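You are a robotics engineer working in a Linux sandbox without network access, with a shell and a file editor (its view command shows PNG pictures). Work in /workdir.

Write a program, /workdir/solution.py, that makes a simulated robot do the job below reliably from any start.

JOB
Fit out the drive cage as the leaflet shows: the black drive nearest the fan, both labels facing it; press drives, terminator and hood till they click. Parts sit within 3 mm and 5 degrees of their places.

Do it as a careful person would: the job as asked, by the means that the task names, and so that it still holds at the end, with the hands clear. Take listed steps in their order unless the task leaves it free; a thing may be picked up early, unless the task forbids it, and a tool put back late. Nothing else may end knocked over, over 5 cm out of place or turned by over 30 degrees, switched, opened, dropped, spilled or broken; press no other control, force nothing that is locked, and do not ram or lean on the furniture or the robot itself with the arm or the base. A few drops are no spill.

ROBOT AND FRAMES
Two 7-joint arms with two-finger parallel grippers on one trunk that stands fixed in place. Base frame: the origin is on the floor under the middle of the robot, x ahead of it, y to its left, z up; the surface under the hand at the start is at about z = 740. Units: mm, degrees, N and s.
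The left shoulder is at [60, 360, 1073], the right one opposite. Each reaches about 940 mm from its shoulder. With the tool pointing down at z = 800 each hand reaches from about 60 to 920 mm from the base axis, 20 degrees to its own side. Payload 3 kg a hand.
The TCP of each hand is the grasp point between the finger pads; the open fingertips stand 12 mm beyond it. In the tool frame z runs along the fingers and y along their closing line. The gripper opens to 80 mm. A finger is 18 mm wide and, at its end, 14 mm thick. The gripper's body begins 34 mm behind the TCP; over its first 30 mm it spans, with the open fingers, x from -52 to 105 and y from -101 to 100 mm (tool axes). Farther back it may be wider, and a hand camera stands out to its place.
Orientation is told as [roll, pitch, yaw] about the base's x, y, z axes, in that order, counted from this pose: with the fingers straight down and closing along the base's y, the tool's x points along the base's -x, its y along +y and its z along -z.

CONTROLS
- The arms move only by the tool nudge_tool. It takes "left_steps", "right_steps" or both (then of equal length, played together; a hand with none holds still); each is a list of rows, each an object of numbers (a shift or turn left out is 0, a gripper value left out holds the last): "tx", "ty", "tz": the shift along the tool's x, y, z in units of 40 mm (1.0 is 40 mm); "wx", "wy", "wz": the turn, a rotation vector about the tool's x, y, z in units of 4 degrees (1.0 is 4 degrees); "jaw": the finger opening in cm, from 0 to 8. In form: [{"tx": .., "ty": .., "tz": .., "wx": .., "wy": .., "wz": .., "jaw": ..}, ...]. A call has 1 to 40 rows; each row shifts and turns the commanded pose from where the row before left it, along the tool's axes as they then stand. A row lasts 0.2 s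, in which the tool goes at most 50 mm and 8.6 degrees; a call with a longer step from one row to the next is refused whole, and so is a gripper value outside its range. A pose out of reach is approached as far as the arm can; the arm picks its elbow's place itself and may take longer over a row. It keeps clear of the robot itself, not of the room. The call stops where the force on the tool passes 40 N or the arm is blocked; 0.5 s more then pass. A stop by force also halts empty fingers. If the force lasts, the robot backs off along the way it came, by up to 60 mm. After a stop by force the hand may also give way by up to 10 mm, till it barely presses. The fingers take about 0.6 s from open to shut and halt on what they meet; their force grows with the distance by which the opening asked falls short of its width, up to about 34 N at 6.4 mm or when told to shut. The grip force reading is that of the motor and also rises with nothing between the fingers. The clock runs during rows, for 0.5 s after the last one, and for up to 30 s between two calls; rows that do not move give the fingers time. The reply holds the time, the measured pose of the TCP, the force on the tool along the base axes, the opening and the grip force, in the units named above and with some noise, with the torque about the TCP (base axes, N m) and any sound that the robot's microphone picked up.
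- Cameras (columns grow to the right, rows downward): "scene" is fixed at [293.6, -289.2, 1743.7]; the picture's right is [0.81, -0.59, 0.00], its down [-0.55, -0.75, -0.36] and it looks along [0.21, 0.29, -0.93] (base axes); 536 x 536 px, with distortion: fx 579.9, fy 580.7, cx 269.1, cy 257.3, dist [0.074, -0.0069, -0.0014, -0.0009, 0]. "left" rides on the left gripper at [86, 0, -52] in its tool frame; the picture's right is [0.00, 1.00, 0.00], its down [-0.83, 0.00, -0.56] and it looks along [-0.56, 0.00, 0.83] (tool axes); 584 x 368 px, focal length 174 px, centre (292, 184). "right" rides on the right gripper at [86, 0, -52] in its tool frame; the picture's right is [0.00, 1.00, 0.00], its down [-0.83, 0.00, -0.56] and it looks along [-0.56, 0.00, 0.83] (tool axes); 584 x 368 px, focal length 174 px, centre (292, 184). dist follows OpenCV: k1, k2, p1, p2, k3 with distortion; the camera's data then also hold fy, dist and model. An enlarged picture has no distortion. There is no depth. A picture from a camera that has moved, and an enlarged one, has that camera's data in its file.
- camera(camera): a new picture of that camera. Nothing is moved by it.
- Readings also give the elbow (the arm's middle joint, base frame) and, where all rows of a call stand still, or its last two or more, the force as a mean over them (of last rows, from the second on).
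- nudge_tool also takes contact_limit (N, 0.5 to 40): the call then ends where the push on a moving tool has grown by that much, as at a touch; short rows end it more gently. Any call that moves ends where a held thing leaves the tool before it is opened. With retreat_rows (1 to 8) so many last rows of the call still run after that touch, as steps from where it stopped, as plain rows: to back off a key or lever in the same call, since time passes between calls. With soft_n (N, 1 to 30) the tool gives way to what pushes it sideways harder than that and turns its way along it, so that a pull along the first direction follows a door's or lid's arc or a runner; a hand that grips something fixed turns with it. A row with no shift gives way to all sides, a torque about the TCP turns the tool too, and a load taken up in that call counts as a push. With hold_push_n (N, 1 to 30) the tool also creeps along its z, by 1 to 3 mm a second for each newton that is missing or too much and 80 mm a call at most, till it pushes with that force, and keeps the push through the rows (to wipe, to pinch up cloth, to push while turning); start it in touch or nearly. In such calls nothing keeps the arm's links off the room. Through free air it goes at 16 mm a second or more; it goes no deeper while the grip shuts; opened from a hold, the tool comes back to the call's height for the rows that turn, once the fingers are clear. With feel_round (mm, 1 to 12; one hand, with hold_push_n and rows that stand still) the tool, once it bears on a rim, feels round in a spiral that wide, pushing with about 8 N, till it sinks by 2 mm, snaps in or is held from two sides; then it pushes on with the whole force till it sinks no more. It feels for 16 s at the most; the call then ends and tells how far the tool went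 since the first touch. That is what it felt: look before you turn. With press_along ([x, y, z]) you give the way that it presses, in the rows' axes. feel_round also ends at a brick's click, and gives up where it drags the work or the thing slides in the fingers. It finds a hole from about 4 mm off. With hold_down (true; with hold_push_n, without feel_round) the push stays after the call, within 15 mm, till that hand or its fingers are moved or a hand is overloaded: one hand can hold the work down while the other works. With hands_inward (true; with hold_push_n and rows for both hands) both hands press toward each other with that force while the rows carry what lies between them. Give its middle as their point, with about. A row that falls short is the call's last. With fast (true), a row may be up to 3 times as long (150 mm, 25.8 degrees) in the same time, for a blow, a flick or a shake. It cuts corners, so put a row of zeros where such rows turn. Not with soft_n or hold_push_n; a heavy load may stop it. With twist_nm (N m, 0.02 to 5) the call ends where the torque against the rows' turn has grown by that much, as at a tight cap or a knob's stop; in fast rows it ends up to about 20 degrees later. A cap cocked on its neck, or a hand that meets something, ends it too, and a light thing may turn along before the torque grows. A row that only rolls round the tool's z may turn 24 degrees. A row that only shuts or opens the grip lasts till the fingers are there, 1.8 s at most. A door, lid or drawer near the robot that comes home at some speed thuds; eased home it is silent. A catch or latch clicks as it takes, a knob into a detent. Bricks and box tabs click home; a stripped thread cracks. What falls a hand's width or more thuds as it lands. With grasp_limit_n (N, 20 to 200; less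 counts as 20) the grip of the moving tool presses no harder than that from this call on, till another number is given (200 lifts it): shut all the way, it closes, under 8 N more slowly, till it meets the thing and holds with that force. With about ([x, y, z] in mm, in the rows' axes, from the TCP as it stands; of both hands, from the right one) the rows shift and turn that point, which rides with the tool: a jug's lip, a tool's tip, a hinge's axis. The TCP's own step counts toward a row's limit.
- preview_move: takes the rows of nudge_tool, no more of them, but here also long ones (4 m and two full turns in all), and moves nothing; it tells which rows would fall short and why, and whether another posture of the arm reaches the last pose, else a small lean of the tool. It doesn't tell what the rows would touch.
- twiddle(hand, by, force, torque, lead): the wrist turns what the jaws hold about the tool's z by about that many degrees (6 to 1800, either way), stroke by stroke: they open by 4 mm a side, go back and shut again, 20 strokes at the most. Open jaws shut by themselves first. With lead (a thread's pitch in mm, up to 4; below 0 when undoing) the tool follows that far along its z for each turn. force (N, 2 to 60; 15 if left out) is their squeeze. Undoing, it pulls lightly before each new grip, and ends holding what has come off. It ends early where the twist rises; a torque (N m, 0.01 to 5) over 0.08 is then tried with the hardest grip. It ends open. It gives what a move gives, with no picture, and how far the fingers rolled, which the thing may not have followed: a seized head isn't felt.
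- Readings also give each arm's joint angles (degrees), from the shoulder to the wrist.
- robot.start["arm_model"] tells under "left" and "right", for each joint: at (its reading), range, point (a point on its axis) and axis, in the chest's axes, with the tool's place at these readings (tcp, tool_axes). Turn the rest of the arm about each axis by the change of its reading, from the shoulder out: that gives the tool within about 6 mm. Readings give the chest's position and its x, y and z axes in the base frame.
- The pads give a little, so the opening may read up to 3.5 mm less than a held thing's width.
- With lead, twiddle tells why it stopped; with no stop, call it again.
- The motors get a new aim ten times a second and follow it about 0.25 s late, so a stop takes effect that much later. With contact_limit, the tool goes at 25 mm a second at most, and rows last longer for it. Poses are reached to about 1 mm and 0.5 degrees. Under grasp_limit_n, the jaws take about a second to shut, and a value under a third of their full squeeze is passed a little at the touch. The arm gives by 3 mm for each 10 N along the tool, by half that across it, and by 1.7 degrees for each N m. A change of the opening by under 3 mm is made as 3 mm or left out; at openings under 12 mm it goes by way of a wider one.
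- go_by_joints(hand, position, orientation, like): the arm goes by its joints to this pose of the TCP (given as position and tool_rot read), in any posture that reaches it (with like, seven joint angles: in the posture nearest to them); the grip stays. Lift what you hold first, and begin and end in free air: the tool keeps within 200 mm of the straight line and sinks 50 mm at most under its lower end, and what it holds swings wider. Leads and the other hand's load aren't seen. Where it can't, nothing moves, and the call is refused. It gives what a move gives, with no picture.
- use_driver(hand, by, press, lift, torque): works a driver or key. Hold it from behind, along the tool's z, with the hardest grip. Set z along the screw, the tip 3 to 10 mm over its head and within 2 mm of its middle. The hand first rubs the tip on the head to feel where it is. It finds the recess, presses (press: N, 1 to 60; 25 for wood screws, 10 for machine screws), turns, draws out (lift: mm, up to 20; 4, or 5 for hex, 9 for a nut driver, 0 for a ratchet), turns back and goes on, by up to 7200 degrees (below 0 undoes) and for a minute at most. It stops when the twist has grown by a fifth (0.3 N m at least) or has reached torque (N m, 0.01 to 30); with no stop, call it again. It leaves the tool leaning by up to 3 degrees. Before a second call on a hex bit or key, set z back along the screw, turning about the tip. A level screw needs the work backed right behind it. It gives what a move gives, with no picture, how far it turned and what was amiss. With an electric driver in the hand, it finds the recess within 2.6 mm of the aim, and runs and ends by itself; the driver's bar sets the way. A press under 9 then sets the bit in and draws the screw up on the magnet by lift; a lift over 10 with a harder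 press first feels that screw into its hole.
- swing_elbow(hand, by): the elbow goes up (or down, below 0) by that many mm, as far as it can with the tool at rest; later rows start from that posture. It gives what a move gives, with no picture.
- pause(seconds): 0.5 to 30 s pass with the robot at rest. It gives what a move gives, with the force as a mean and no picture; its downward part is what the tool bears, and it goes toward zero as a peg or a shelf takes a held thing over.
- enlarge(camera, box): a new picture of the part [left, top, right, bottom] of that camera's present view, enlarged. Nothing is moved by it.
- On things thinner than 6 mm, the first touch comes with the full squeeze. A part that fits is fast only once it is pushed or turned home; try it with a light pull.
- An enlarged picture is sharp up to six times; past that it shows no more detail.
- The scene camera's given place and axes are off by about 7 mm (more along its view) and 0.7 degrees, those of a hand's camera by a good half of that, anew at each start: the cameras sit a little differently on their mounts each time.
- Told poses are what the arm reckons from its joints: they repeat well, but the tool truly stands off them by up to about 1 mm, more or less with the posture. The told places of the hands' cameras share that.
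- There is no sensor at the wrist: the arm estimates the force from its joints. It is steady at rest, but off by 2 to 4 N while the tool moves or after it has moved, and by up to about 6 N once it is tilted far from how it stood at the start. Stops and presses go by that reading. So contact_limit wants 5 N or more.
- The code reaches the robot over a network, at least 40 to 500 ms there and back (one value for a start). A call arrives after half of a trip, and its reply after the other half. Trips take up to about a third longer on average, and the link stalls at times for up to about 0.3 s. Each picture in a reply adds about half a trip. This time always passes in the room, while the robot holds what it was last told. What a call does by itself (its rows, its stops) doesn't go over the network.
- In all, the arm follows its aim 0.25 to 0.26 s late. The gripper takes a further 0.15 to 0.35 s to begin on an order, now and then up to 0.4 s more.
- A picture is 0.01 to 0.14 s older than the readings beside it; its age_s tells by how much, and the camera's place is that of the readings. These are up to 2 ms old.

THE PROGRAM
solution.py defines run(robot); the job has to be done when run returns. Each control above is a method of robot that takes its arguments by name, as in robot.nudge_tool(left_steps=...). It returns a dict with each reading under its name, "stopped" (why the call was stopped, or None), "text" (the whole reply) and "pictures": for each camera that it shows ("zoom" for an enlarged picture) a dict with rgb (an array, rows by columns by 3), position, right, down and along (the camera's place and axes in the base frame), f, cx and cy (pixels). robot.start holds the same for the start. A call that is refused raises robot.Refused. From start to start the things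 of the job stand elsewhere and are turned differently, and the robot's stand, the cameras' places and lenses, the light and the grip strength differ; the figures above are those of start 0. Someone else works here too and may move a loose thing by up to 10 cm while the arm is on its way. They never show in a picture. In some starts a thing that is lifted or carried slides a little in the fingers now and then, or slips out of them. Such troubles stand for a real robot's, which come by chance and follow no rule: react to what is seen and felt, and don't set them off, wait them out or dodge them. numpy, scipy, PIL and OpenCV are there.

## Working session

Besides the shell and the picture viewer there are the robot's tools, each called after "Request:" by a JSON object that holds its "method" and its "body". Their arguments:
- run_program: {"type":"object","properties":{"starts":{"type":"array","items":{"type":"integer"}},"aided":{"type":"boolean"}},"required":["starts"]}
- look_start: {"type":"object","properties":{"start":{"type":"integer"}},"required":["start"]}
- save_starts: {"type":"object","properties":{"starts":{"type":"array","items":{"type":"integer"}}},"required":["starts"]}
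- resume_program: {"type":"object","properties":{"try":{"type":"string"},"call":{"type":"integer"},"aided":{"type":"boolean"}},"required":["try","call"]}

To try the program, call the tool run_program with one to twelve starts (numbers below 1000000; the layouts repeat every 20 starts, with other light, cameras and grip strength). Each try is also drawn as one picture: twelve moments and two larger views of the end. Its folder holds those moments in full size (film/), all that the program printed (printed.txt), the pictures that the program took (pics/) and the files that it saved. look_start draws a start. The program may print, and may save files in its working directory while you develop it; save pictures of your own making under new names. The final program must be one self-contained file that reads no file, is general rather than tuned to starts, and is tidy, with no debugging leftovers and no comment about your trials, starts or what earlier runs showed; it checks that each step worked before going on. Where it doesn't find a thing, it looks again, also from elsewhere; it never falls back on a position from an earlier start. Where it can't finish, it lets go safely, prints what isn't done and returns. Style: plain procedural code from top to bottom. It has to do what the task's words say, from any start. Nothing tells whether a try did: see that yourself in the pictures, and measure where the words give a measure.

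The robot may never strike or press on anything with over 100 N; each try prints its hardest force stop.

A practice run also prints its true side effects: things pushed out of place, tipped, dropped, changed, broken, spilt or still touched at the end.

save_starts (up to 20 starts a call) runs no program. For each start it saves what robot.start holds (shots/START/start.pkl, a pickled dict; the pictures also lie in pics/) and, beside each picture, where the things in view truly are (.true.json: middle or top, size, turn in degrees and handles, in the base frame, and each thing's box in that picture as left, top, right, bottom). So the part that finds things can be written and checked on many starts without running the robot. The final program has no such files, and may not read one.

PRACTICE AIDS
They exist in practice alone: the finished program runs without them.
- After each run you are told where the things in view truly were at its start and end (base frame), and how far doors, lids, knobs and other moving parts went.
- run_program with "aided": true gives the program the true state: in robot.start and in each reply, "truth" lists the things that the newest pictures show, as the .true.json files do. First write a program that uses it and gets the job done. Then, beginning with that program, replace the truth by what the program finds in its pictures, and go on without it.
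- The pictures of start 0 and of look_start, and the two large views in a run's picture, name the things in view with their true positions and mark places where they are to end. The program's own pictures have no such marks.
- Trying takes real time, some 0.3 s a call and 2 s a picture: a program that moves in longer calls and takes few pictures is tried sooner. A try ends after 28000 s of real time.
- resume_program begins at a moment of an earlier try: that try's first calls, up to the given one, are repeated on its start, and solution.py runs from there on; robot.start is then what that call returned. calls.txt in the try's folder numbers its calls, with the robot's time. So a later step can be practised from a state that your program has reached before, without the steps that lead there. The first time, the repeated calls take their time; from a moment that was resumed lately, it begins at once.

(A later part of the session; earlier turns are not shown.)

```bash
cd /workdir; python3 lg.py 029 0.3 | sed 's/ zrow \[[^]]*\]//g; s/err \[[^]]*\] //g' | cut -c1-900
```

```text
## 029_start80 [1426  4402] PRINT real s 4820 pics 313 clicks 3
 <discover cage@2> cal[0.29,0.2,0.18,0.39,0.14,0.25] <discover drive holder@20> <discover cage@26> cal[0.11,0.08,0.13,0.07,0.12,0.11] <discover rail holder@45>
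[50] rail 1: L DROP *thud !60[ the rail 1 slipped out of the fingers]
[60] rail 1: <seek rail 1@60> found:tilt 0/0 at [594. 216. 823.] L sink -0.3 ok
[98] rail 2: #42:base:rail holder=0.27 <discover rail holder@102> !107[ the rail holder has moved]
[107] rail 2: #45:chec:rail=0.05 #46:chec:rail=0.06 !110[ the rail 2 is not where it was]
[110] rail 3: !117[ the fingers met something beside the rail 3]
[117] rail 3: !132[ the fingers missed the rail 3]
[132] rail 4: R sink -0.5 ok
[162] rail 2: <seek rail 2@162> found:tilt 15/15 at [590. 169. 821.] {c6.0 w4 sk[0,0,0] [15,0] 'rail holder'} !202[ the fingers missed the rail 2]
[202] rail 2: <seek rail 2@202> found:tilt 16/16 at [589. 170. 821.] {c5.9 w4 sk[-5,-0,-0] [16,4] 'rail holder'} L sink 0.5 L sink 0.0 ok
[266] rail 3: L sink -0.5 ok
[290] silver drive: R sink 1.5ppppp *snappppp z0.24 ok
[327] black drive: R sink 1.0pppppp *snappppp z-0.39 ok
[362] fan: R DROP !376[ the fan slipped out of the fingers]
[376] fan: <seek fan@376> found:tilt 90/90 at [664. -4. 788.] {c10.8 w25 sk[0,-0,0] [47,44] 'rail holder'} L sink 0.3 R sink 5.0 sink 0.3 ok
[472] filter: R DROP *thud !490[ the filter slipped out of the fingers]
[490] filter: <seek filter@490> found:tilt 94/95 at [668. -28. 763.] NOWAY !!507[stopped in row 11 (left hand): the force on the tool passed its limit at 40 N (the readings are from after the] dragged <seek filter@509> found:tilt 101/101 at [662. -6. 760.] NOWAY dragged <seek filter@529> found:tilt 100/100 at [654. -3. 759.] NOWAY dragged <seek filter@553> found:tilt 98/98 at [673. 8. 757.] NOWAY dragged <seek filter@575> found:tilt 96/96 at [659. 11. 756.] NOWAY dragged <seek filter@597> found:tilt 90/90 at [675. 13. 756.] NOWAY dragged !621[ the filter does not sit in its place]
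[621] filter: <seek filter@621> found:tilt 90/91 at [697. -0. 757.] NOWAY dragged <seek filter@645> found:tilt 89/90 at [677. 15. 756.] NOWAY dragged <seek filter@669> found:tilt 94/94 at [659. 13. 756.] NOWAY dragged <seek filter@694> found:tilt 90/90 at [668. 17. 754.] NOWAY !!717[stopped in row 5 (left hand): the force on the tool passed its limit at 40 N (the readings are from after the ] dragged <seek filter@718> found:tilt 90/90 at [676. 13. 755.] NOWAY dragged <seek filter@743> found:tilt 93/93 at [658. 20. 755.] NOWAY !!782[stopped in row 7 (left hand): the force on the tool passed its limit at 40 N (the readings are from after the ] dragged !783[ the filter does not sit in its place]
[783] filter: <seek filter@783> found:tilt 89/90 at [673. 22. 754.] NOWAY !!807[stopped in row 6 (left hand): the force on the tool passed its limit at 40 N (the readings are from after the ] dragged <seek filter@808> found:tilt 89/90 at [663. 25. 754.] NOWAY !!832[stopped in row 4 (left hand): the force on the tool passed its limit at 40 N (the readings are from after the ] dragged <seek filter@833> found:tilt 89/90 at [672. 23. 754.] NOWAY !!857[stopped in row 6 (left hand): the force on the tool passed its limit at 40 N (the readings are from after the ] dragged <seek filter@858> found:tilt 89/90 at [667. 23. 754.] NOWAY dragged <seek filter@882> found:tilt 89/89 at [640. 22. 751.] NOWAY dragged <seek filter@907> found:tilt 90/90 at [612. 29. 750.] {c21.9 w30 sk[0,-0,0] [48,41] None} R sink -0.4p !952[ the filter does not sit in its place]
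[952] filter: <seek filter@952> found:tilt 0/0 at [ 607. -546. 791.] R sink 0.1 #207:base:cage=0.00 ok
[993] terminator: {c0.0 w47 sk[0,0,0] [0,0] 'rail holder'} R DROP *thud !1009[ the terminator slipped out of the fingers]
[1009] terminator: <seek terminator@1009> found:tilt 3/0 at [515. 122. 785.] L sink 4.8ppppppp *snappppp z-0.82 ok
[1060] hood: R DROP !1079[ the hood slipped out of the fingers]
[1079] hood: <seek hood@1079> found:tilt 180/180 at [ 530. -280. 778.] NOWAY dragged <seek hood@1097> found:tilt 158/157 at [ 520. -284. 778.] {c12.3 w3 sk[0,-0,0] [18,50] None} R sink 0.1p <seek hood@1135> found:tilt 157/157 at [579. 447. 767.] {c11.3 w3 sk[0,-0,0] [40,56] None} L sink -0.3p <seek hood@1184> found:tilt 158/157 at [639. 410. 767.] {c11.3 w3 sk[9,-0,0] [38,58] None} L sink 0.2p <seek hood@1222> found:tilt 161/161 at [633. 329. 773.] {c10.7 w3 sk[-0,0,8] [27,57] None} L sink -0.1p <seek hood@1262> found:tilt 180/180 at [694. 329. 766.] {c10.7 w3 sk[0,-0,0] [29,61] None} L sink -0.1p !1302[ the hood does not sit in its place]
[1302] hood: <seek hood@1302> found:tilt 180/180 at [652. 354. 767.] {c11.0 w3 sk[0,-0,0] [30,60] None} L sink -1.3p <seek hood@1344> found:tilt 157/157 at [481. 435. 767.] {c11.3 w3 sk[-1,0,0] [40,56] None} L !!1367[stopped in row 20 (left hand): the held thing left the tool; the commanded pose is now the measured one {'hear] *thud !1367[ the hood slipped out of the fingers]
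[1367] hood: <seek hood@1367> *thud, thud !1389[ the hood was not found]
[1389] hood: <seek hood@1389> !1401[ the hood was not found]
[1401] hood: <seek hood@1401> !1425[ the hood was not found] GIVEUP
## 029_start87 [999  2481] PRINT real s 2879 pics 226 clicks 4
 <discover cage@2> cal[0.26,0.11,0.36,0.05,0.13,0.05] <discover drive holder@19> #11:take:hood=0.16 <seek hood@24> found:tilt 6/6 at [ 459. -261. 775.] <discover cage@33> cal[0.12,0.21,0.36,0.15,0.22,0.29] <discover rail holder@50> #24:take:fan=0.12 <seek fan@55> found:tilt 0/0 at [481. 262. 801.]
[65] rail 1: L sink 0.0 ok
[87] rail 2: L sink -0.4 ok
[112] rail 3: L DROP !126[ the rail 3 slipped out of the fingers]
[126] rail 3: <seek rail 3@126> found:tilt 0/0 at [608. 215. 823.] L sink 0.7 ok
[162] rail 4: L sink 0.1 ok
[191] silver drive: R sink 0.8ppppp *snappppp z-0.3 ok
[225] black drive: R #101:meas:black drive=0.29 sink 1.3pppp *snappppp z-2.6 ok
[258] fan: L DROP *thud !277[ the fan slipped out of the fingers]
[277] fan: <seek fan@277> found:tilt 98/98 at [434. 137. 756.] {c21.0 w30 sk[0,0,0] [55,43] 'rail holder'} R sink 0.5 L sink 0.6 ok
[360] filter: L DROP !375[ the filter slipped out of the fingers]
[375] filter: <seek filter@375> found:tilt 39/39 at [528. -18. 875.] L sink -0.0 ok
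[406] terminator: R DROP *thud !422[ the terminator slipped out of the fingers]
[422] terminator: <seek terminator@422> found:tilt 89/90 at [ 595. -150. 755.] {c4.0 w47 sk[0,0,0] [1,1] None} R sink 0.4p <seek terminator@465> found:tilt 90/90 at [ 675. -523. 748.] {c13.3 w47 sk[0,-0,0] [30,60] 'drive holder'} R sink 0.9 R sink 4.5ppppp *snappppp z-0.76 ok
[545] hood: R DROP !561[ the hood slipped out of the fingers]
[561] hood: <seek hood@561> found:tilt 151/153 at [ 546. -175. 781.] {c12.3 w3 sk[-15,0,0] [47,51] None} L sink -0.1p <seek hood@608> found:tilt 180/180 at [672. 454. 767.] {c10.8 w3 sk[0,-0,0] [40,50] None} L sink 1.0p <seek hood@647> found:tilt 180/180 at [539. 526. 766.] {c10.5 w3 sk[0,0,0] [40,50] None} L sink 1.1p <seek hood@694> found:tilt 180/180 at [526. 405. 767.] {c10.7 w3 sk[0,0,0] [37,53] None} L sink 0.4p <seek hood@728> found:tilt 180/180 at [636. 445. 767.] {c10.8 w3 sk[0,-0,0] [32,58] None} L sink 1.1p <seek hood@771> found:tilt 158/157 at [494. 606. 767.] {c11.1 w3 sk[-4,-0,-0] [49,45] None} L !!801[stopped in row 34 (left hand): the held thing left the tool; the commanded pose is now the measured one ] !801[ the hood slipped out of the fingers]
[801] hood: <seek hood@801> found:tilt 158/157 at [513. 449. 767.] {c11.2 w3 sk[0,0,0] [38,58] None} L sink 1.3p <seek hood@848> found:tilt 180/180 at [454. 528. 766.] {c10.8 w3 sk[0,0,0] [34,56] None} L sink 0.0p <seek hood@884> found:tilt 160/160 at [609. 371. 776.] {c10.4 w3 sk[-7,-0,-4] [10,60] None} L sink 0.4p <seek hood@928> found:tilt 180/180 at [657. 447. 767.] {c10.7 w3 sk[0,-0,0] [35,55] None} L !!954[stopped in row 13 (left hand): the held thing left the tool; the commanded pose is now the measured one {'hear] *thud !954[ the hood slipped out of the fingers]
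[954] hood: <seek hood@954> found:tilt 20/20 at [609. 651. 786.] L sink 1.8pppp *snappppp z0.43 ok
## 029_start92 [912  2635] PRINT real s 3302 pics 224 clicks 3
 <discover cage@2> cal[0.15,0.13,0.34,0.11,0.21,0.24] <discover drive holder@20> #11:take:hood=0.19 <seek hood@25> found:tilt 0/0 at [ 558. -319. 777.] <discover cage@33> cal[0.15,0.17,0.23,0.12,0.25,0.12] <discover rail holder@53>
[58] rail 1: L sink -0.3 ok
[83] rail 2: L DROP *thud !93[ the rail 2 slipped out of the fingers]
[93] rail 2: <seek rail 2@93> found:tilt 0/0 at [716. 214. 823.] L sink -0.1 ok
[122] rail 3: R sink -0.7 ok
[146] rail 4: R sink 0.1 ok
[169] silver drive: R sink 1.0ppppp *snappppp z0.03 ok
[200] black drive: R sink 0.7pppp *snappppp z-0.51 ok
[236] fan: {c0.0 w29 sk[0,0,0] [0,0] 'rail holder'} L DROP *thud !251[ the fan slipped out of the fingers]
[251] fan: <seek fan@251> found:tilt 108/109 at [660. 241. 772.] NOWAY !264[ no arm can bring the fan to its place]
[264] fan: <seek fan@264> found:tilt 108/109 at [660. 241. 772.] NOWAY !273[ no arm can bring the fan to its place]
[273] fan: <seek fan@273> found:tilt 108/109 at [660. 241. 772.] NOWAY !282[ no arm can bring the fan to its place]
[282] fan: <seek fan@282> found:tilt 108/109 at [660. 241. 772.] NOWAY !291[ no arm can bring the fan to its place]
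[291] fan: <seek fan@291> found:tilt 108/109 at [660. 241. 772.] NOWAY !300[ no arm can bring the fan to its place] GIVEUP
[300] filter: R DROP *thud !319[ the filter slipped out of the fingers]
[319] filter: <seek filter@319> found:tilt 70/71 at [691. 21. 759.] {c6.7 w30 sk[0,0,0] [23,3] None} L sink 3.8p <seek filter@358> found:tilt 90/90 at [631. 429. 742.] {c15.4 w30 sk[0,0,0] [40,50] None} L sink 0.1p <seek filter@399> found:tilt 83/84 at [590. 339. 748.] NOWAY !!419[stopped in row 4 (left hand): the force on the tool passed its limit at 40 N (the readings are from after the ] dragged <seek filter@420> found:tilt 83/84 at [591. 341. 748.] {c18.3 w30 sk[2,-0,0] [49,42] None} L sink 0.4p <seek filter@456> found:tilt 90/90 at [667. 446. 743.] {c16.1 w30 sk[1,-0,-0] [24,66] None} L sink -0.1p <seek filter@496> found:tilt 90/90 at [597. 407. 743.] {c18.6 w30 sk[0,-0,0] [49,41] 'rail holder'} L sink -0.1 !537[ the filter does not sit in its place]
[537] filter: R sink -0.2 ok
[570] terminator: R DROP *thud !587[ the terminator slipped out of the fingers]
[587] terminator: <seek terminator@587> found:tilt 89/90 at [817. -29. 748.] NOWAY dragged <seek terminator@618> found:tilt 89/90 at [816. -28. 748.] NOWAY dragged <seek terminator@638> found:tilt 89/90 at [813. -20. 748.] NOWAY dragged <seek terminator@663> found:tilt 88/90 at [803. 15. 748.] NOWAY dragged <seek terminator@684> found:tilt 89/90 at [788. 44. 748.] {c11.6 w37 sk[-4,-0,-22] [15,15] None} L sink 1.6p <seek terminator@725> found:tilt 90/90 at [672. 393. 748.] {c11.7 w47 sk[0,0,0] [28,62] None} L sink 0.8p !765[ the terminator does not sit in its place]
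[765] terminator: <seek terminator@765> found:tilt 1/0 at [596. 394. 760.] L sink 4.9ppp *snappppp z-0.45 ok
[809] hood: R DROP *thud !828[ the hood slipped out of the fingers]
[828] hood: <seek hood@828> !845[ the hood was not found]
[845] hood: <seek hood@845> !862[ the hood was not found]
[862] hood: <seek hood@862> !878[ the hood was not found]
[878] hood: <seek hood@878> !895[ the hood was not found]
[895] hood: <seek hood@895> !911[ the hood was not found] GIVEUP
## 029_start93 [941  2283] PRINT real s 2709 pics 239 clicks 2
 <discover cage@2> cal[0.11,0.12,0.22,0.17,0.31,0.13] <discover drive holder@19> #11:take:hood=0.20 <seek hood@24> found:tilt 7/7 at [ 446. -193. 776.] <discover cage@32> cal[0.28,0.11,0.3,0.19,0.28,0.12] <discover rail holder@49>
[54] rail 1: L sink 0.1 ok
[79] rail 2: L sink -0.0 ok
[103] rail 3: L sink -0.3 ok
[125] rail 4: L DROP !139[ the rail 4 slipped out of the fingers]
[139] rail 4: <seek rail 4@139> found:tilt 0/0 at [526. 77. 833.] L sink 0.3 ok
[196] silver drive: R sink 0.9pppppp *snappppp z-0.28 ok
[235] black drive: R sink 0.6ppppp *snappppp z-0.69 ok
[272] fan: L DROP !287[ the fan slipped out of the fingers]
[287] fan: <seek fan@287> found:tilt 154/27 at [622. 32. 876.] {c23.3 w25 sk[18,-0,-31] [57,37] None} L #121:meas:fan=0.16 sink 0.6p <seek fan@356> found:tilt 90/90 at [503. 576. 780.] {c10.3 w25 sk[0,-0,0] [40,50] 'rail holder'} L sink 0.5 L sink 0.2 ok
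[422] filter: L DROP *thud !437[ the filter slipped out of the fingers]
[437] filter: <seek filter@437> !477[ the filter was not found]
[477] filter: <seek filter@477> !534[ the filter was not found]
[534] filter: <seek filter@534> found:tilt 69/70 at [656. 167. 760.] {c6.2 w30 sk[0,-0,0] [11,10] None} L sink 6.2p <seek filter@595> found:tilt 90/90 at [557. 637. 743.] {c16.2 w30 sk[0,0,0] [41,49] 'rail holder'} L sink -0.0 L sink 0.5 ok
[660] terminator: {c0.9 w16 sk[0,0,-0] [5,5] 'rail holder'} R DROP *thud, thud, thud !679[ the terminator slipped out of the fingers]
[679] terminator: <seek terminator@679> !702[ the terminator was not found]
[702] terminator: <seek terminator@702> !725[ the terminator was not found]
[725] terminator: <seek terminator@725> !747[ the terminator was not found]
[747] terminator: <seek terminator@747> !770[ the terminator was not found]
[770] terminator: <seek terminator@770> !792[ the terminator was not found] GIVEUP
[792] hood: R DROP *thud, thud !810[ the hood slipped out of the fingers]
[810] hood: <seek hood@810> !834[ the hood was not found]
[834] hood: <seek hood@834> !867[ the hood was not found]
[867] hood: <seek hood@867> !891[ the hood was not found]
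[891] hood: <seek hood@891> !915[ the hood was not found]
[915] hood: <seek hood@915> !939[ the hood was not found] GIVEUP
## 029_start94 [760  1682] PRINT real s 1873 pics 166 clicks 4
 <discover cage@2> cal[0.12,0.17,0.1,0.13,0.41,0.15] <discover drive holder@19> #11:take:hood=0.17 <seek hood@24> found:tilt 7/6 at [ 445. -301. 774.] <discover cage@33> cal[0.18,0.13,0.23,0.05,0.23,0.16] <discover rail holder@57>
[66] rail 1: L sink 0.1 ok
[89] rail 2: L DROP *thud !104[ the rail 2 slipped out of the fingers]
[104] rail 2: <seek rail 2@104> found:tilt 6/6 at [581. 223. 843.] L sink 0.7 ok
[146] rail 3: R sink -0.3 ok
[175] rail 4: R sink 0.1 ok
[199] silver drive: R sink 0.9pppp *snappppp z-0.46 ok
[228] black drive: R sink 0.7ppppp *snappppp z-0.42 ok
[261] fan: L DROP *thud *thud !279[ the fan slipped out of the fingers]
[279] fan: <seek fan@279> found:tilt 90/90 at [433. 355. 753.] {c11.3 w30 sk[0,0,0] [41,49] 'rail holder'} L sink 0.4 L sink 0.3 ok
[350] filter: L DROP *thud !367[ the filter slipped out of the fingers]
[367] filter: <seek filter@367> found:tilt 95/96 at [426. 140. 749.] {c15.9 w30 sk[0,-0,0] [50,45] None} !394[ the fingers missed the filter]
[394] filter: <seek filter@394> found:tilt 85/96 at [441. 137. 751.] NOWAY !!415[stopped in row 15 (left hand): the force on the tool passed its limit at 40 N (the readings are from after the] dragged <seek filter@416> found:tilt 95/96 at [424. 106. 749.] {c17.4 w30 sk[0,-0,0] [49,47] 'rail holder'} L sink 0.0 L sink -0.0 ok
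[506] terminator: R DROP *thud !525[ the terminator slipped out of the fingers]
[525] terminator: <seek terminator@525> found:tilt 91/90 at [ 561. -178. 749.] NOWAY dragged <seek terminator@546> found:tilt 91/90 at [ 556. -176. 748.] NOWAY dragged <seek terminator@569> found:tilt 91/90 at [ 579. -197. 748.] {c5.8 w47 sk[0,-0,0] [6,7] None} R sink 2.6p <seek terminator@606> found:tilt 92/90 at [ 593. -544. 749.] {c15.3 w47 sk[0,0,0] [51,41] 'drive holder'} !618[ the terminator is not where it was]
[618] terminator: <seek terminator@618> found:tilt 92/90 at [ 593. -544. 749.] {c15.3 w47 sk[0,0,0] [52,40] 'drive holder'} R sink -0.4 R sink 7.1ppppp *snappppp z-0.8 ok
[696] hood: R DROP !713[ the hood slipped out of the fingers]
[713] hood: <seek hood@713> found:tilt 5/5 at [ 592. -107. 907.] L sink 1.4pppp *snappppp z-0.01 ok
## 029_start95 [352   950] PRINT real s 1017 pics 98 clicks 0
 <discover cage@2> cal[0.12,0.14,0.35,0.19,0.12,0.12] <discover drive holder@20> <discover cage@25> cal[0.35,0.16,0.35,0.17,0.36,0.15] <discover rail holder@43> #24:take:fan=0.19 <seek fan@48> found:tilt 1/0 at [564. 370. 801.]
[56] rail 1: L sink 0.3 ok
[81] rail 2: L sink 0.2 ok
[106] rail 3: L DROP !120[ the rail 3 slipped out of the fingers]
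[120] rail 3: <seek rail 3@120> found:tilt 0/0 at [565. 214. 823.] L sink 0.1 ok
[172] rail 4: <discover rail holder@176> !180[ the rail holder has moved]
[180] rail 4: #73:chec:rail=0.04 #74:chec:rail=0.04 !184[ the rail 4 is not where it was]
[184] rail 4: <seek rail 4@184> found:tilt 43/43 at [574. 62. 819.] {c9.7 w4 sk[13,-0,0] [33,35] 'rail holder'} !213[ the fingers met something beside the rail 4]
[213] rail 4: <seek rail 4@213> found:tilt 43/43 at [574. 62. 820.] {c9.6 w4 sk[12,0,-0] [33,30] 'rail holder'} !240[ the fingers missed the rail 4]
[240] rail 4: <seek rail 4@240> found:tilt 42/42 at [578. 60. 818.] {c12.0 w4 sk[17,0,2] [42,32] 'rail holder'} #85:chec:rail=0.00 #86:chec:rail=0.08 !276[ the left arm did not arrive (out of reach)]
[276] rail 4: <seek rail 4@276> found:tilt 44/44 at [573. 63. 811.] {c17.5 w27 sk[-16,0,-15] [22,53] 'rail holder'} #89:chec:rail=0.21 #90:chec:rail=0.16 !304[ the fingers met something beside the rail 4]
[304] rail 4: <seek rail 4@304> found:tilt 44/44 at [573. 63. 811.] NOWAY !325[ no arm can bring the rail 4 to its place]
[325] rail 4: <seek rail 4@325> found:tilt 44/44 at [573. 64. 811.] {c18.1 w27 sk[-9,-0,-19] [24,57] 'rail holder'} !349[ the fingers met something beside the rail 4]
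## 029_start96 [910  2077] PRINT real s 2232 pics 191 clicks 4
 <discover cage@2> cal[0.17,0.15,0.11,0.04,0.12,0.18] <discover drive holder@21> <discover cage@26> cal[0.21,0.15,0.38,0.13,0.3,0.2] <discover rail holder@43>
[48] rail 1: L DROP *thud !61[ the rail 1 slipped out of the fingers]
[61] rail 1: <seek rail 1@61> found:tilt 90/90 at [726. 91. 744.] NOWAY dragged <seek rail 1@87> found:tilt 90/90 at [665. 98. 744.] {c14.6 w33 sk[0,0,0] [26,64] 'rail holder'} L sink 3.4 L #47:base:cage=0.06 <discover cage@143> sink -0.7 ok
[161] rail 2: L !!173[stopped in row 21 (left hand): the held thing left the tool; the commanded pose is now the measured one {'hear] *thud !173[ the rail 2 slipped out of the fingers]
[173] rail 2: <seek rail 2@173> found:tilt 2/2 at [508. 23. 820.] L sink 1.4 ok
[225] rail 3: L sink 0.1 ok
[251] rail 4: L sink 0.3 ok
[278] silver drive: R sink 1.6pppp *snappppp z0.24 ok
[314] black drive: R sink 1.1ppppp *snappppp z0.2 ok
[348] fan: L DROP !367[ the fan slipped out of the fingers]
[367] fan: <seek fan@367> found:tilt 72/72 at [485. 298. 777.] R sink 0.4 ok
[414] filter: L DROP !431[ the filter slipped out of the fingers]
[431] filter: <seek filter@431> found:tilt 90/90 at [ 712. -159. 743.] {c7.1 w30 sk[0,-0,0] [8,8] None} R sink 0.0p <seek filter@483> found:tilt 90/90 at [ 604. -504. 743.] {c21.2 w30 sk[0,-0,0] [27,62] 'rail holder'} R sink 0.0 L sink 0.9 ok
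[548] terminator: {c0.0 w47 sk[0,0,0] [0,0] 'rail holder'} R DROP *thud !567[ the terminator slipped out of the fingers]
[567] terminator: <seek terminator@567> found:tilt 90/90 at [385. 74. 748.] {c15.3 w47 sk[0,-0,0] [55,35] 'rail holder'} R sink -0.5 L !!640[stopped in row 15 (left hand): the held thing left the tool; the commanded pose is now the measured one {'hear] *thud !640[ the terminator slipped out of the fingers]
[640] terminator: <seek terminator@640> found:tilt 179/180 at [502. 35. 765.] NOWAY dragged <seek terminator@665> found:tilt 179/180 at [504. 38. 766.] NOWAY dragged <seek terminator@699> found:tilt 179/180 at [508. 40. 766.] {c13.5 w47 sk[0,-0,0] [58,32] None} R sink 1.9p <seek terminator@752> found:tilt 91/90 at [ 558. -504. 749.] {c21.5 w47 sk[-9,-0,-5] [26,65] 'rail holder'} !!773[stopped in row 12 (right hand): the held thing left the tool; the commanded pose is now the measured one ] !773[ the terminator slipped out of the fingers]
[773] terminator: <seek terminator@773> found:tilt 91/90 at [ 558. -506. 749.] {c15.7 w47 sk[0,0,0] [26,64] 'rail holder'} R sink -0.1 L sink 4.1pp *snappppp z-0.96 ok
[847] hood: R DROP *thud !863[ the hood slipped out of the fingers]
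[863] hood: <seek hood@863> found:tilt 0/0 at [ 457. -282. 777.] R sink 1.0pppp *snappppp z-0.16 ok
## 029_start97 [1018  2475] PRINT real s 2620 pics 249 clicks 3
 <discover cage@2> cal[0.11,0.09,0.15,0.08,0.15,0.1] <discover drive holder@21> #11:take:hood=0.20 <seek hood@26> found:tilt 6/6 at [ 435. -280. 775.] <discover cage@35> cal[0.19,0.12,0.25,0.15,0.2,0.27] <discover rail holder@52>
[57] rail 1: L sink -0.5 ok
[82] rail 2: L sink -0.5 ok
[104] rail 3: L DROP *thud !116[ the rail 3 slipped out of the fingers]
[116] rail 3: <seek rail 3@116> found:tilt 107/107 at [623. 109. 773.] {c4.7 w4 sk[0,-0,0] [8,11] None} L sink 0.3p <seek rail 3@167> found:tilt 90/90 at [503. 397. 757.] {c10.6 w4 sk[0,0,0] [30,60] 'rail holder'} L sink 31.9 sink 31.6 sink 31.3 sink 34.7 sink 31.9 sink 31.6 !229[ the rail 3 does not go home] <put_back left@229> sink 1.1p
[245] rail 4: L sink -0.0 ok
[270] rail 3: <seek rail 3@270> found:tilt 90/90 at [503. 394. 757.] {c10.5 w4 sk[0,0,0] [29,61] 'rail holder'} L #135:meas:rail=0.28 sink 0.0 L sink -0.4 ok
[342] silver drive: R sink 1.3ppppp *snappppp z-0.06 ok
[377] black drive: R sink 1.3pppp *snappppp z-0.07 ok
[409] fan: L DROP !427[ the fan slipped out of the fingers]
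[427] fan: <seek fan@427> found:tilt 90/90 at [561. 353. 753.] {c17.7 w30 sk[0,-0,0] [30,60] 'rail holder'} R sink 0.7 L sink 0.4 ok
[509] filter: L DROP *thud, thud !526[ the filter slipped out of the fingers]
[526] filter: <seek filter@526> !584[ the filter was not found]
[584] filter: <seek filter@584> !633[ the filter was not found]
[633] filter: <seek filter@633> !694[ the filter was not found]
[694] filter: <seek filter@694> !743[ the filter was not found]
[743] filter: <seek filter@743> !781[ the filter was not found] GIVEUP
[781] terminator: R DROP *thud, thud, thud !798[ the terminator slipped out of the fingers]
[798] terminator: <seek terminator@798> !833[ the terminator was not found]
[833] terminator: <seek terminator@833> !861[ the terminator was not found]
[861] terminator: <seek terminator@861> !881[ the terminator was not found]
[881] terminator: <seek terminator@881> !913[ the terminator was not found]
[913] terminator: <seek terminator@913> !956[ the terminator was not found] GIVEUP
[956] hood: R DROP !973[ the hood slipped out of the fingers]
[973] hood: <seek hood@973> found:tilt 0/0 at [575. -53. 905.] L sink 1.4pppp *snappppp z0.05 ok
## 029_start98 [1315  3558] PRINT real s 4109 pics 336 clicks 3
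 <discover cage@2> cal[0.07,0.12,0.17,0.08,0.15,0.14] <discover drive holder@19> #11:take:hood=0.24 <seek hood@24> found:tilt 9/9 at [ 446. -279. 775.] <discover cage@33> cal[0.31,0.12,0.4,0.17,0.3,0.09] <discover rail holder@57>
[65] rail 1: L DROP *thud !75[ the rail 1 slipped out of the fingers]
[75] rail 1: <seek rail 1@75> found:tilt 51/51 at [600. 322. 806.] L !!118[stopped in row 11 (left hand): the held thing left the tool; the commanded pose is now the measured one {'hear] *thud !118[ the rail 1 slipped out of the fingers]
[118] rail 2: L sink 0.7 ok
[145] rail 3: L sink 0.0 ok
[169] rail 4: R sink -0.7 ok
[196] rail 1: <seek rail 1@196> !230[ the rail 1 was not found]
[230] rail 1: <seek rail 1@230> !264[ the rail 1 was not found]
[264] rail 1: <seek rail 1@264> !298[ the rail 1 was not found]
[298] rail 1: <seek rail 1@298> found:tilt 0/0 at [680. -62. 833.] R sink -0.1 ok
[348] silver drive: R sink 0.8pppp *snappppp z-0.68 ok
[380] black drive: R sink 1.0ppppp *snappppp z-0.79 ok
[423] fan: L DROP !440[ the fan slipped out of the fingers]
[440] fan: <seek fan@440> found:tilt 6/6 at [646. -1. 889.] L sink 0.4 ok
[500] filter: L DROP *thud *thud !516[ the filter slipped out of the fingers]
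[516] filter: <seek filter@516> !546[ the filter was not found]
[546] filter: <seek filter@546> !575[ the filter was not found]
[575] filter: <seek filter@575> !625[ the filter was not found]
[625] filter: <seek filter@625> !669[ the filter was not found]
[669] filter: <seek filter@669> !713[ the filter was not found] GIVEUP
[713] terminator: R DROP *thud !731[ the terminator slipped out of the fingers]
[731] terminator: <seek terminator@731> found:tilt 5/7 at [559. 59. 779.] L sink 3.6pppppppppppp z1.59 sink 3.8ppppp *snappppp z-0.84 NOTSEEN
[806] hood: R DROP !825[ the hood slipped out of the fingers]
[825] hood: <seek hood@825> found:tilt 145/145 at [ 562. -193. 777.] {c9.2 w3 sk[0,0,0] [0,54] None} R sink -0.6p <seek hood@872> !900[ the hood was not found]
[900] hood: <seek hood@900> found:tilt 158/157 at [ 633. -586. 767.] NOWAY dragged <seek hood@918> found:tilt 158/157 at [ 633. -586. 767.] {c10.2 w3 sk[-0,0,-11] [22,46] None} R sink 0.7p <seek hood@962> found:tilt 157/157 at [ 598. -578. 767.] {c17.4 w3 sk[18,-0,24] [37,60] None} R sink -0.7p <seek hood@1004> found:tilt 180/180 at [ 451. -502. 766.] NOWAY dragged <seek hood@1021> found:tilt 180/180 at [ 451. -503. 766.] {c11.4 w3 sk[1,-0,-0] [26,64] None} R #226:meas:hood=0.28 sink 0.5p <seek hood@1058> found:tilt 157/157 at [ 515. -561. 767.] NOWAY dragged !1075[ the hood does not sit in its place]
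[1075] hood: <seek hood@1075> found:tilt 155/157 at [ 510. -557. 767.] NOWAY dragged <seek hood@1092> found:tilt 157/157 at [ 510. -558. 767.] NOWAY !1106[ the right hand met something on its way down]
[1106] hood: <seek hood@1106> found:tilt 157/157 at [ 512. -554. 767.] {c10.4 w3 sk[0,0,0] [2,66] None} R sink -0.6p <seek hood@1146> *thud found:tilt 157/157 at [ 568. -560. 767.] {c11.1 w3 sk[1,-0,-10] [2,66] None} R sink -0.5p <seek hood@1182> found:tilt 158/157 at [ 501. -525. 766.] NOWAY !1201[ the right hand met something on its way down]
[1201] hood: <seek hood@1201> found:tilt 158/157 at [ 501. -525. 766.] NOWAY dragged <seek hood@1217> found:tilt 180/180 at [ 512. -522. 766.] {c15.1 w3 sk[-1,-0,14] [26,64] None} R sink 0.5p <seek hood@1251> found:tilt 157/157 at [ 599. -565. 767.] NOWAY dragged <seek hood@1267> found:tilt 157/157 at [ 586. -556. 767.] {c12.1 w3 sk[12,0,6] [3,65] None} R sink -0.7p <seek hood@1300> found:tilt 157/157 at [ 546. -579. 767.] NOWAY !1313[ the right hand met something on its way down] GIVEUP
## 029_start99 [317   826] PRINT real s 934 pics 97 clicks 0
 <discover cage@2> cal[0.07,0.11,0.2,0.19,0.22,0.09] <discover drive holder@20> #11:take:hood=0.20 <seek hood@25> found:tilt 0/0 at [ 552. -321. 776.] <discover cage@34> cal[0.1,0.14,0.31,0.2,0.34,0.22] <discover rail holder@55>
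[60] rail 1: L DROP !73[ the rail 1 slipped out of the fingers]
[73] rail 1: <seek rail 1@73> !94[ the rail 1 was not found]
[94] rail 2: L sink -0.3 ok
[117] rail 3: R sink -0.2 ok
[146] rail 4: R sink 0.4 ok
[174] rail 1: <seek rail 1@174> !198[ the rail 1 was not found]
[198] rail 1: <seek rail 1@198> !220[ the rail 1 was not found]
[220] rail 1: <seek rail 1@220> !242[ the rail 1 was not found]
[242] rail 1: <seek rail 1@242> !267[ the rail 1 was not found]
[267] rail 1: <seek rail 1@267> !291[ the rail 1 was not found]
[291] rail 1: <seek rail 1@291> !315[ the rail 1 was not found]
```

```bash
cd /workdir && awk -F'[][ ]+' '$2>=73 && $2<=95' runs/029_start99/log.txt | grep "ranked\|inspect" | cut -c1-330; echo; awk -F'[][ ]+' '$2>=196 && $2<=330' runs/029_start98/log.txt | grep "ranked\|inspect" | cut -c1-200 | head -24; grep -B1 -A1 "passed its limit" runs/029_start*/log.txt | grep nudge | cut -c1-150
```

```text
[ 75   143]   ranked -> (11, [(0.31, 'err [7.33 0.1  5.77] tilt 8/0 at [691. -68. '), (0.24, 'err [  6.03   0.63 -13.53] tilt 5/0 at [690.'), (0.19, 'err [-33.72  65.51 -11.23] tilt 3/0 at [650.'), (0.17, 'err [ -1.29  75.58 -13.34] tilt 8/0 at [683.')])
[ 82   157]   ranked -> (20, [(0.29, 'err [-5.78 -5.35 -0.45] tilt 6/0 at [678. -7'), (0.13, 'err [-10.59  14.79  -9.98] tilt 1/0 at [673.'), (0.11, 'err [-10.86  15.68  -9.33] tilt 0/0 at [673.'), (0.11, 'err [-65.38 -64.53 -76.58] tilt 84/0 at [ 61')])
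[ 94   190]   ranked -> (17, [(0.29, 'err [0.99 0.05 1.06] tilt 1/0 at [685. -68. '), (0.27, 'err [ 0.95 -0.98  1.08] tilt 1/0 at [685. -6'), (0.24, 'err [ 2.4  -2.36  1.18] tilt 3/0 at [686. -7'), (0.18, 'err [ -9.81 -18.35   0.03] tilt 160/0 at [67')])

[200   396]   ranked -> (11, [(0.44, 'err [  1.95  -0.58 -13.95] tilt 6/0 at [681.'), (0.42, 'err [ 1.97 -1.62 -2.86] tilt 0/0 at [681. -6'), (0.22, 'err [-34.37  39.32 -14.98] tilt 2/0 at [551.'), (0
[208   411]   ranked -> (24, [(0.35, 'err [ 3.89 -2.28  3.2 ] tilt 0/0 at [683. -6'), (0.34, 'err [ 0.48 -0.74  0.25] tilt 0/0 at [679. -6'), (0.25, 'err [-2.43 -0.71 -1.06] tilt 3/0 at [677. -6'), (0
[219   440]   ranked -> (3, [(0.32, 'err [-0.04 -1.74  0.12] tilt 1/0 at [679. -6'), (0.13, 'err [1.73 0.02 0.67] tilt 4/0 at [681. -62. '), (0.02, 'err [ 1.85 -3.34  5.57] tilt 2/0 at [681. -6')])
[219   440]   ranked -> (4, [(0.31, 'err [ 0.45 -0.43  0.23] tilt 0/0 at [679. -6'), (0.19, 'err [0.82 0.58 0.17] tilt 180/0 at [680. -61'), (0.13, 'err [1.68 0.06 0.75] tilt 4/0 at [681. -62. '), (0.
[219   440]   inspect -> False
[230   467]   ranked -> (18, [(0.37, 'err [ 0.49 -0.65 -0.06] tilt 0/0 at [679. -6'), (0.27, 'err [-1.54  2.34 -0.16] tilt 3/0 at [677. -6'), (0.25, 'err [-1.56  3.09  0.37] tilt 3/0 at [677. -5'), (0
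[234   486]   ranked -> (11, [(0.47, 'err [  0.27   1.45 -14.31] tilt 9/0 at [679.'), (0.35, 'err [ 2.24 -2.18 -3.86] tilt 0/0 at [681. -6'), (0.22, 'err [-36.16  40.71 -14.93] tilt 0/0 at [549.'), (0
[242   501]   ranked -> (24, [(0.33, 'err [ 0.41 -0.54  0.55] tilt 0/0 at [679. -6'), (0.32, 'err [ 0.7  -0.67 -0.22] tilt 0/0 at [680. -6'), (0.31, 'err [-1.6   0.87 -1.24] tilt 3/0 at [677. -6'), (0
[253   532]   ranked -> (3, [(0.25, 'err [ 0.37 -0.46 -0.07] tilt 0/0 at [679. -6'), (0.14, 'err [1.24 0.54 2.41] tilt 3/0 at [680. -61. '), (-0.04, 'err [-2.41  1.76 50.28] tilt 177/0 at [677. ')])
[253   532]   ranked -> (4, [(0.25, 'err [ 0.37 -0.46 -0.07] tilt 0/0 at [679. -6'), (0.14, 'err [1.22 0.55 2.35] tilt 3/0 at [680. -61. '), (0.14, 'err [ 0.3   0.3  -0.15] tilt 179/0 at [679. '), (0.
[253   532]   inspect -> False
[264   559]   ranked -> (18, [(0.35, 'err [ 0.48 -0.52  0.08] tilt 0/0 at [679. -6'), (0.28, 'err [-0.11 -1.36 -1.84] tilt 178/0 at [679. '), (0.21, 'err [ 3.46 -1.79 -7.83] tilt 2/0 at [682. -6'), (0
[268   579]   ranked -> (11, [(0.44, 'err [  1.4    0.5  -13.65] tilt 7/0 at [680.'), (0.42, 'err [ 1.7  -1.65 -2.48] tilt 0/0 at [681. -6'), (0.22, 'err [-36.92  41.06 -14.6 ] tilt 0/0 at [548.'), (0
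[276   594]   ranked -> (24, [(0.47, 'err [ 0.69  0.07 -0.19] tilt 0/0 at [680. -6'), (0.35, 'err [ 0.41 -0.49  0.46] tilt 0/0 at [679. -6'), (0.34, 'err [ 0.3  -0.54  0.63] tilt 0/0 at [679. -6'), (0
[287   623]   ranked -> (3, [(0.32, 'err [ 0.61 -0.55  0.49] tilt 0/0 at [680. -6'), (0.19, 'err [2.11 3.08 0.9 ] tilt 4/0 at [681. -59. '), (0.02, 'err [  0.07 -10.12   9.64] tilt 14/0 at [679')])
[287   623]   ranked -> (4, [(0.32, 'err [ 0.6  -0.56  0.49] tilt 0/0 at [680. -6'), (0.27, 'err [-1.03 -3.27  0.39] tilt 180/0 at [678. '), (0.24, 'err [ 4.36 -2.61  3.02] tilt 1/0 at [683. -6'), (-0
[287   623]   inspect -> False
[298   650]   ranked -> (18, [(0.36, 'err [0.21 0.52 1.94] tilt 0/0 at [679. -61. '), (0.3, 'err [ 0.19 -0.59  0.85] tilt 0/0 at [679. -6'), (0.27, 'err [ 0.58  1.34 -0.46] tilt 178/0 at [680. '), (0.
[302   669]   ranked -> (11, [(0.42, 'err [ 1.79 -1.83 -3.1 ] tilt 0/0 at [681. -6'), (0.41, 'err [  1.35   0.69 -13.47] tilt 7/0 at [680.'), (0.2, 'err [196.84 -73.44 -12.91] tilt 6/0 at [ 876'), (0.
[310   684]   ranked -> (24, [(0.4, 'err [ 0.69 -0.36 -0.22] tilt 0/0 at [680. -6'), (0.34, 'err [ 0.44 -0.5   0.28] tilt 0/0 at [679. -6'), (0.26, 'err [-2.36  0.23 -0.31] tilt 3/0 at [677. -6'), (0.
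[321   714]   ranked -> (3, [(0.44, 'err [ 0.71 -0.26  0.04] tilt 0/0 at [680. -6'), (0.14, 'err [ 0.54  0.85 -0.19] tilt 179/0 at [680. '), (-0.04, 'err [9.16 4.03 9.29] tilt 138/0 at [ 667. -1')])
[321   714]   ranked -> (4, [(0.44, 'err [ 0.67 -0.34  0.04] tilt 0/0 at [680. -6'), (0.23, 'err [-0.68 -2.9  -0.29] tilt 179/0 at [678. '), (0.09, 'err [ 0.06 -2.4   1.9 ] tilt 4/0 at [679. -6'), (0.
[321   714]   inspect -> True
runs/029_start80/log.txt:[507  1270]   nudge left 11 6 F [-1.4, 3.5, 2.6] w 9.9 z 769.8 !!stopped in row 11 (left hand): the force on the tool passed 
runs/029_start80/log.txt-[508  1273]   nudge left 8 push6 F [0.8, 0.3, 9.9] w 0.4 z 766.7  
runs/029_start80/log.txt-[716  2072]   nudge left 11 6 F [0.1, 0.4, 1.8] w 0.0 z 774.9 TOUCH 
runs/029_start80/log.txt:[717  2073]   nudge left 8 push6 F [0.2, 3.8, 2.2] w 0.0 z 777.0 !!stopped in row 5 (left hand): the force on the tool passed
runs/029_start80/log.txt-[781  2300]   nudge left 11 6 F [-1.0, 2.7, 3.3] w 0.0 z 778.4 TOUCH 
runs/029_start80/log.txt:[782  2302]   nudge left 8 push6 F [1.5, 1.5, 2.0] w 6.8 z 780.2 !!stopped in row 7 (left hand): the force on the tool passed
runs/029_start80/log.txt-[806  2389]   nudge left 11 6 F [0.2, 4.6, 2.9] w 0.0 z 767.2 TOUCH 
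runs/029_start80/log.txt:[807  2391]   nudge left 10 push6 F [0.1, 1.7, 5.2] w 9.9 z 768.0 !!stopped in row 6 (left hand): the force on the tool passe
runs/029_start80/log.txt-[831  2479]   nudge left 11 6 F [-0.2, 2.8, 3.4] w 0.0 z 777.4 TOUCH 
runs/029_start80/log.txt:[832  2481]   nudge left 8 push6 F [-0.7, 2.3, 3.5] w 9.9 z 780.2 !!stopped in row 4 (left hand): the force on the tool passe
runs/029_start80/log.txt-[856  2567]   nudge left 11 6 F [-2.0, 2.2, 3.0] w 0.0 z 766.7 TOUCH 
runs/029_start80/log.txt:[857  2569]   nudge left 9 push6 F [-1.6, 4.0, 4.0] w 0.0 z 766.7 !!stopped in row 6 (left hand): the force on the tool passe
runs/029_start92/log.txt-[418  1154]   nudge left 11 6 F [-0.2, -2.1, 1.5] w 0.0 z 758.9 TOUCH 
runs/029_start92/log.txt:[419  1156]   nudge left 9 push6 F [-0.1, -2.1, 0.0] w 9.9 z 758.9 !!stopped in row 4 (left hand): the force on the tool pass
runs/029_start94/log.txt-[414   847]   nudge left 11 6 F [1.9, 0.9, 0.5] w 0.0 z 768.1 TOUCH 
runs/029_start94/log.txt:[415   851]   nudge left 15 push6 F [2.8, 0.5, -1.2] w 0.0 z 752.4 !!stopped in row 15 (left hand): the force on the tool pas
```

```bash
cd /workdir && ls && wc -l p*.py solution.py && cat build.py && cat DROPS
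```

```text
DROPS
__pycache__
bak020
bak_c6a
bak_c7a
build.py
c1.py
c2.py
c3.py
c4.py
c5.py
c6.py
c7.py
crop.py
d1.py
d2.py
d3.py
d4.py
d5.py
d6.py
debug.py
dev.py
e1.py
e2.py
e3.py
ed.py
f.sh
fit1.py
fit2.py
fit3.py
fit4.py
found_a.pkl
found_b.pkl
geo.py
hooks.py
lg.py
loc.py
lost.pkl
lost.py
main.py
models.py
mont.py
mv.py
o1.txt
o2.txt
ov.py
p1_shapes.py
p2_vision.py
p3_motion.py
p4_plan.py
p5_job.py
pics
q1.py
q2.py
q3.py
r1.py
r2.py
refit.py
rp.py
runs
shots
solution.py
sp.py
st.py
start0
t.py
t2.py
t3.py
t4.py
t5.py
t6.py
tp.py
tp2.py
tp3.py
tp4.py
tr.py
truth.py
tv.py
tv2.py
tv3.py
tv4.py
v
x1.pkl
x2.pkl
x3.pkl
x4.pkl
   257 p1_shapes.py
   280 p2_vision.py
   247 p3_motion.py
   461 p4_plan.py
   292 p5_job.py
  1600 solution.py
  3137 total
import sys
src=''.join(open(f'/workdir/{f}').read() for f in('p1_shapes.py','p2_vision.py','p3_motion.py','p4_plan.py','p5_job.py'))
open('/workdir/main.py','w').write(src)
open('/workdir/solution.py','w').write(src+(open('/workdir/debug.py').read() if sys.argv[1]=='dev' else ''))
compile(open('/workdir/solution.py').read(),'solution.py','exec')
['rail %d' % rng.integers(1,5), 'fan', 'filter', 'terminator', 'hood']
```

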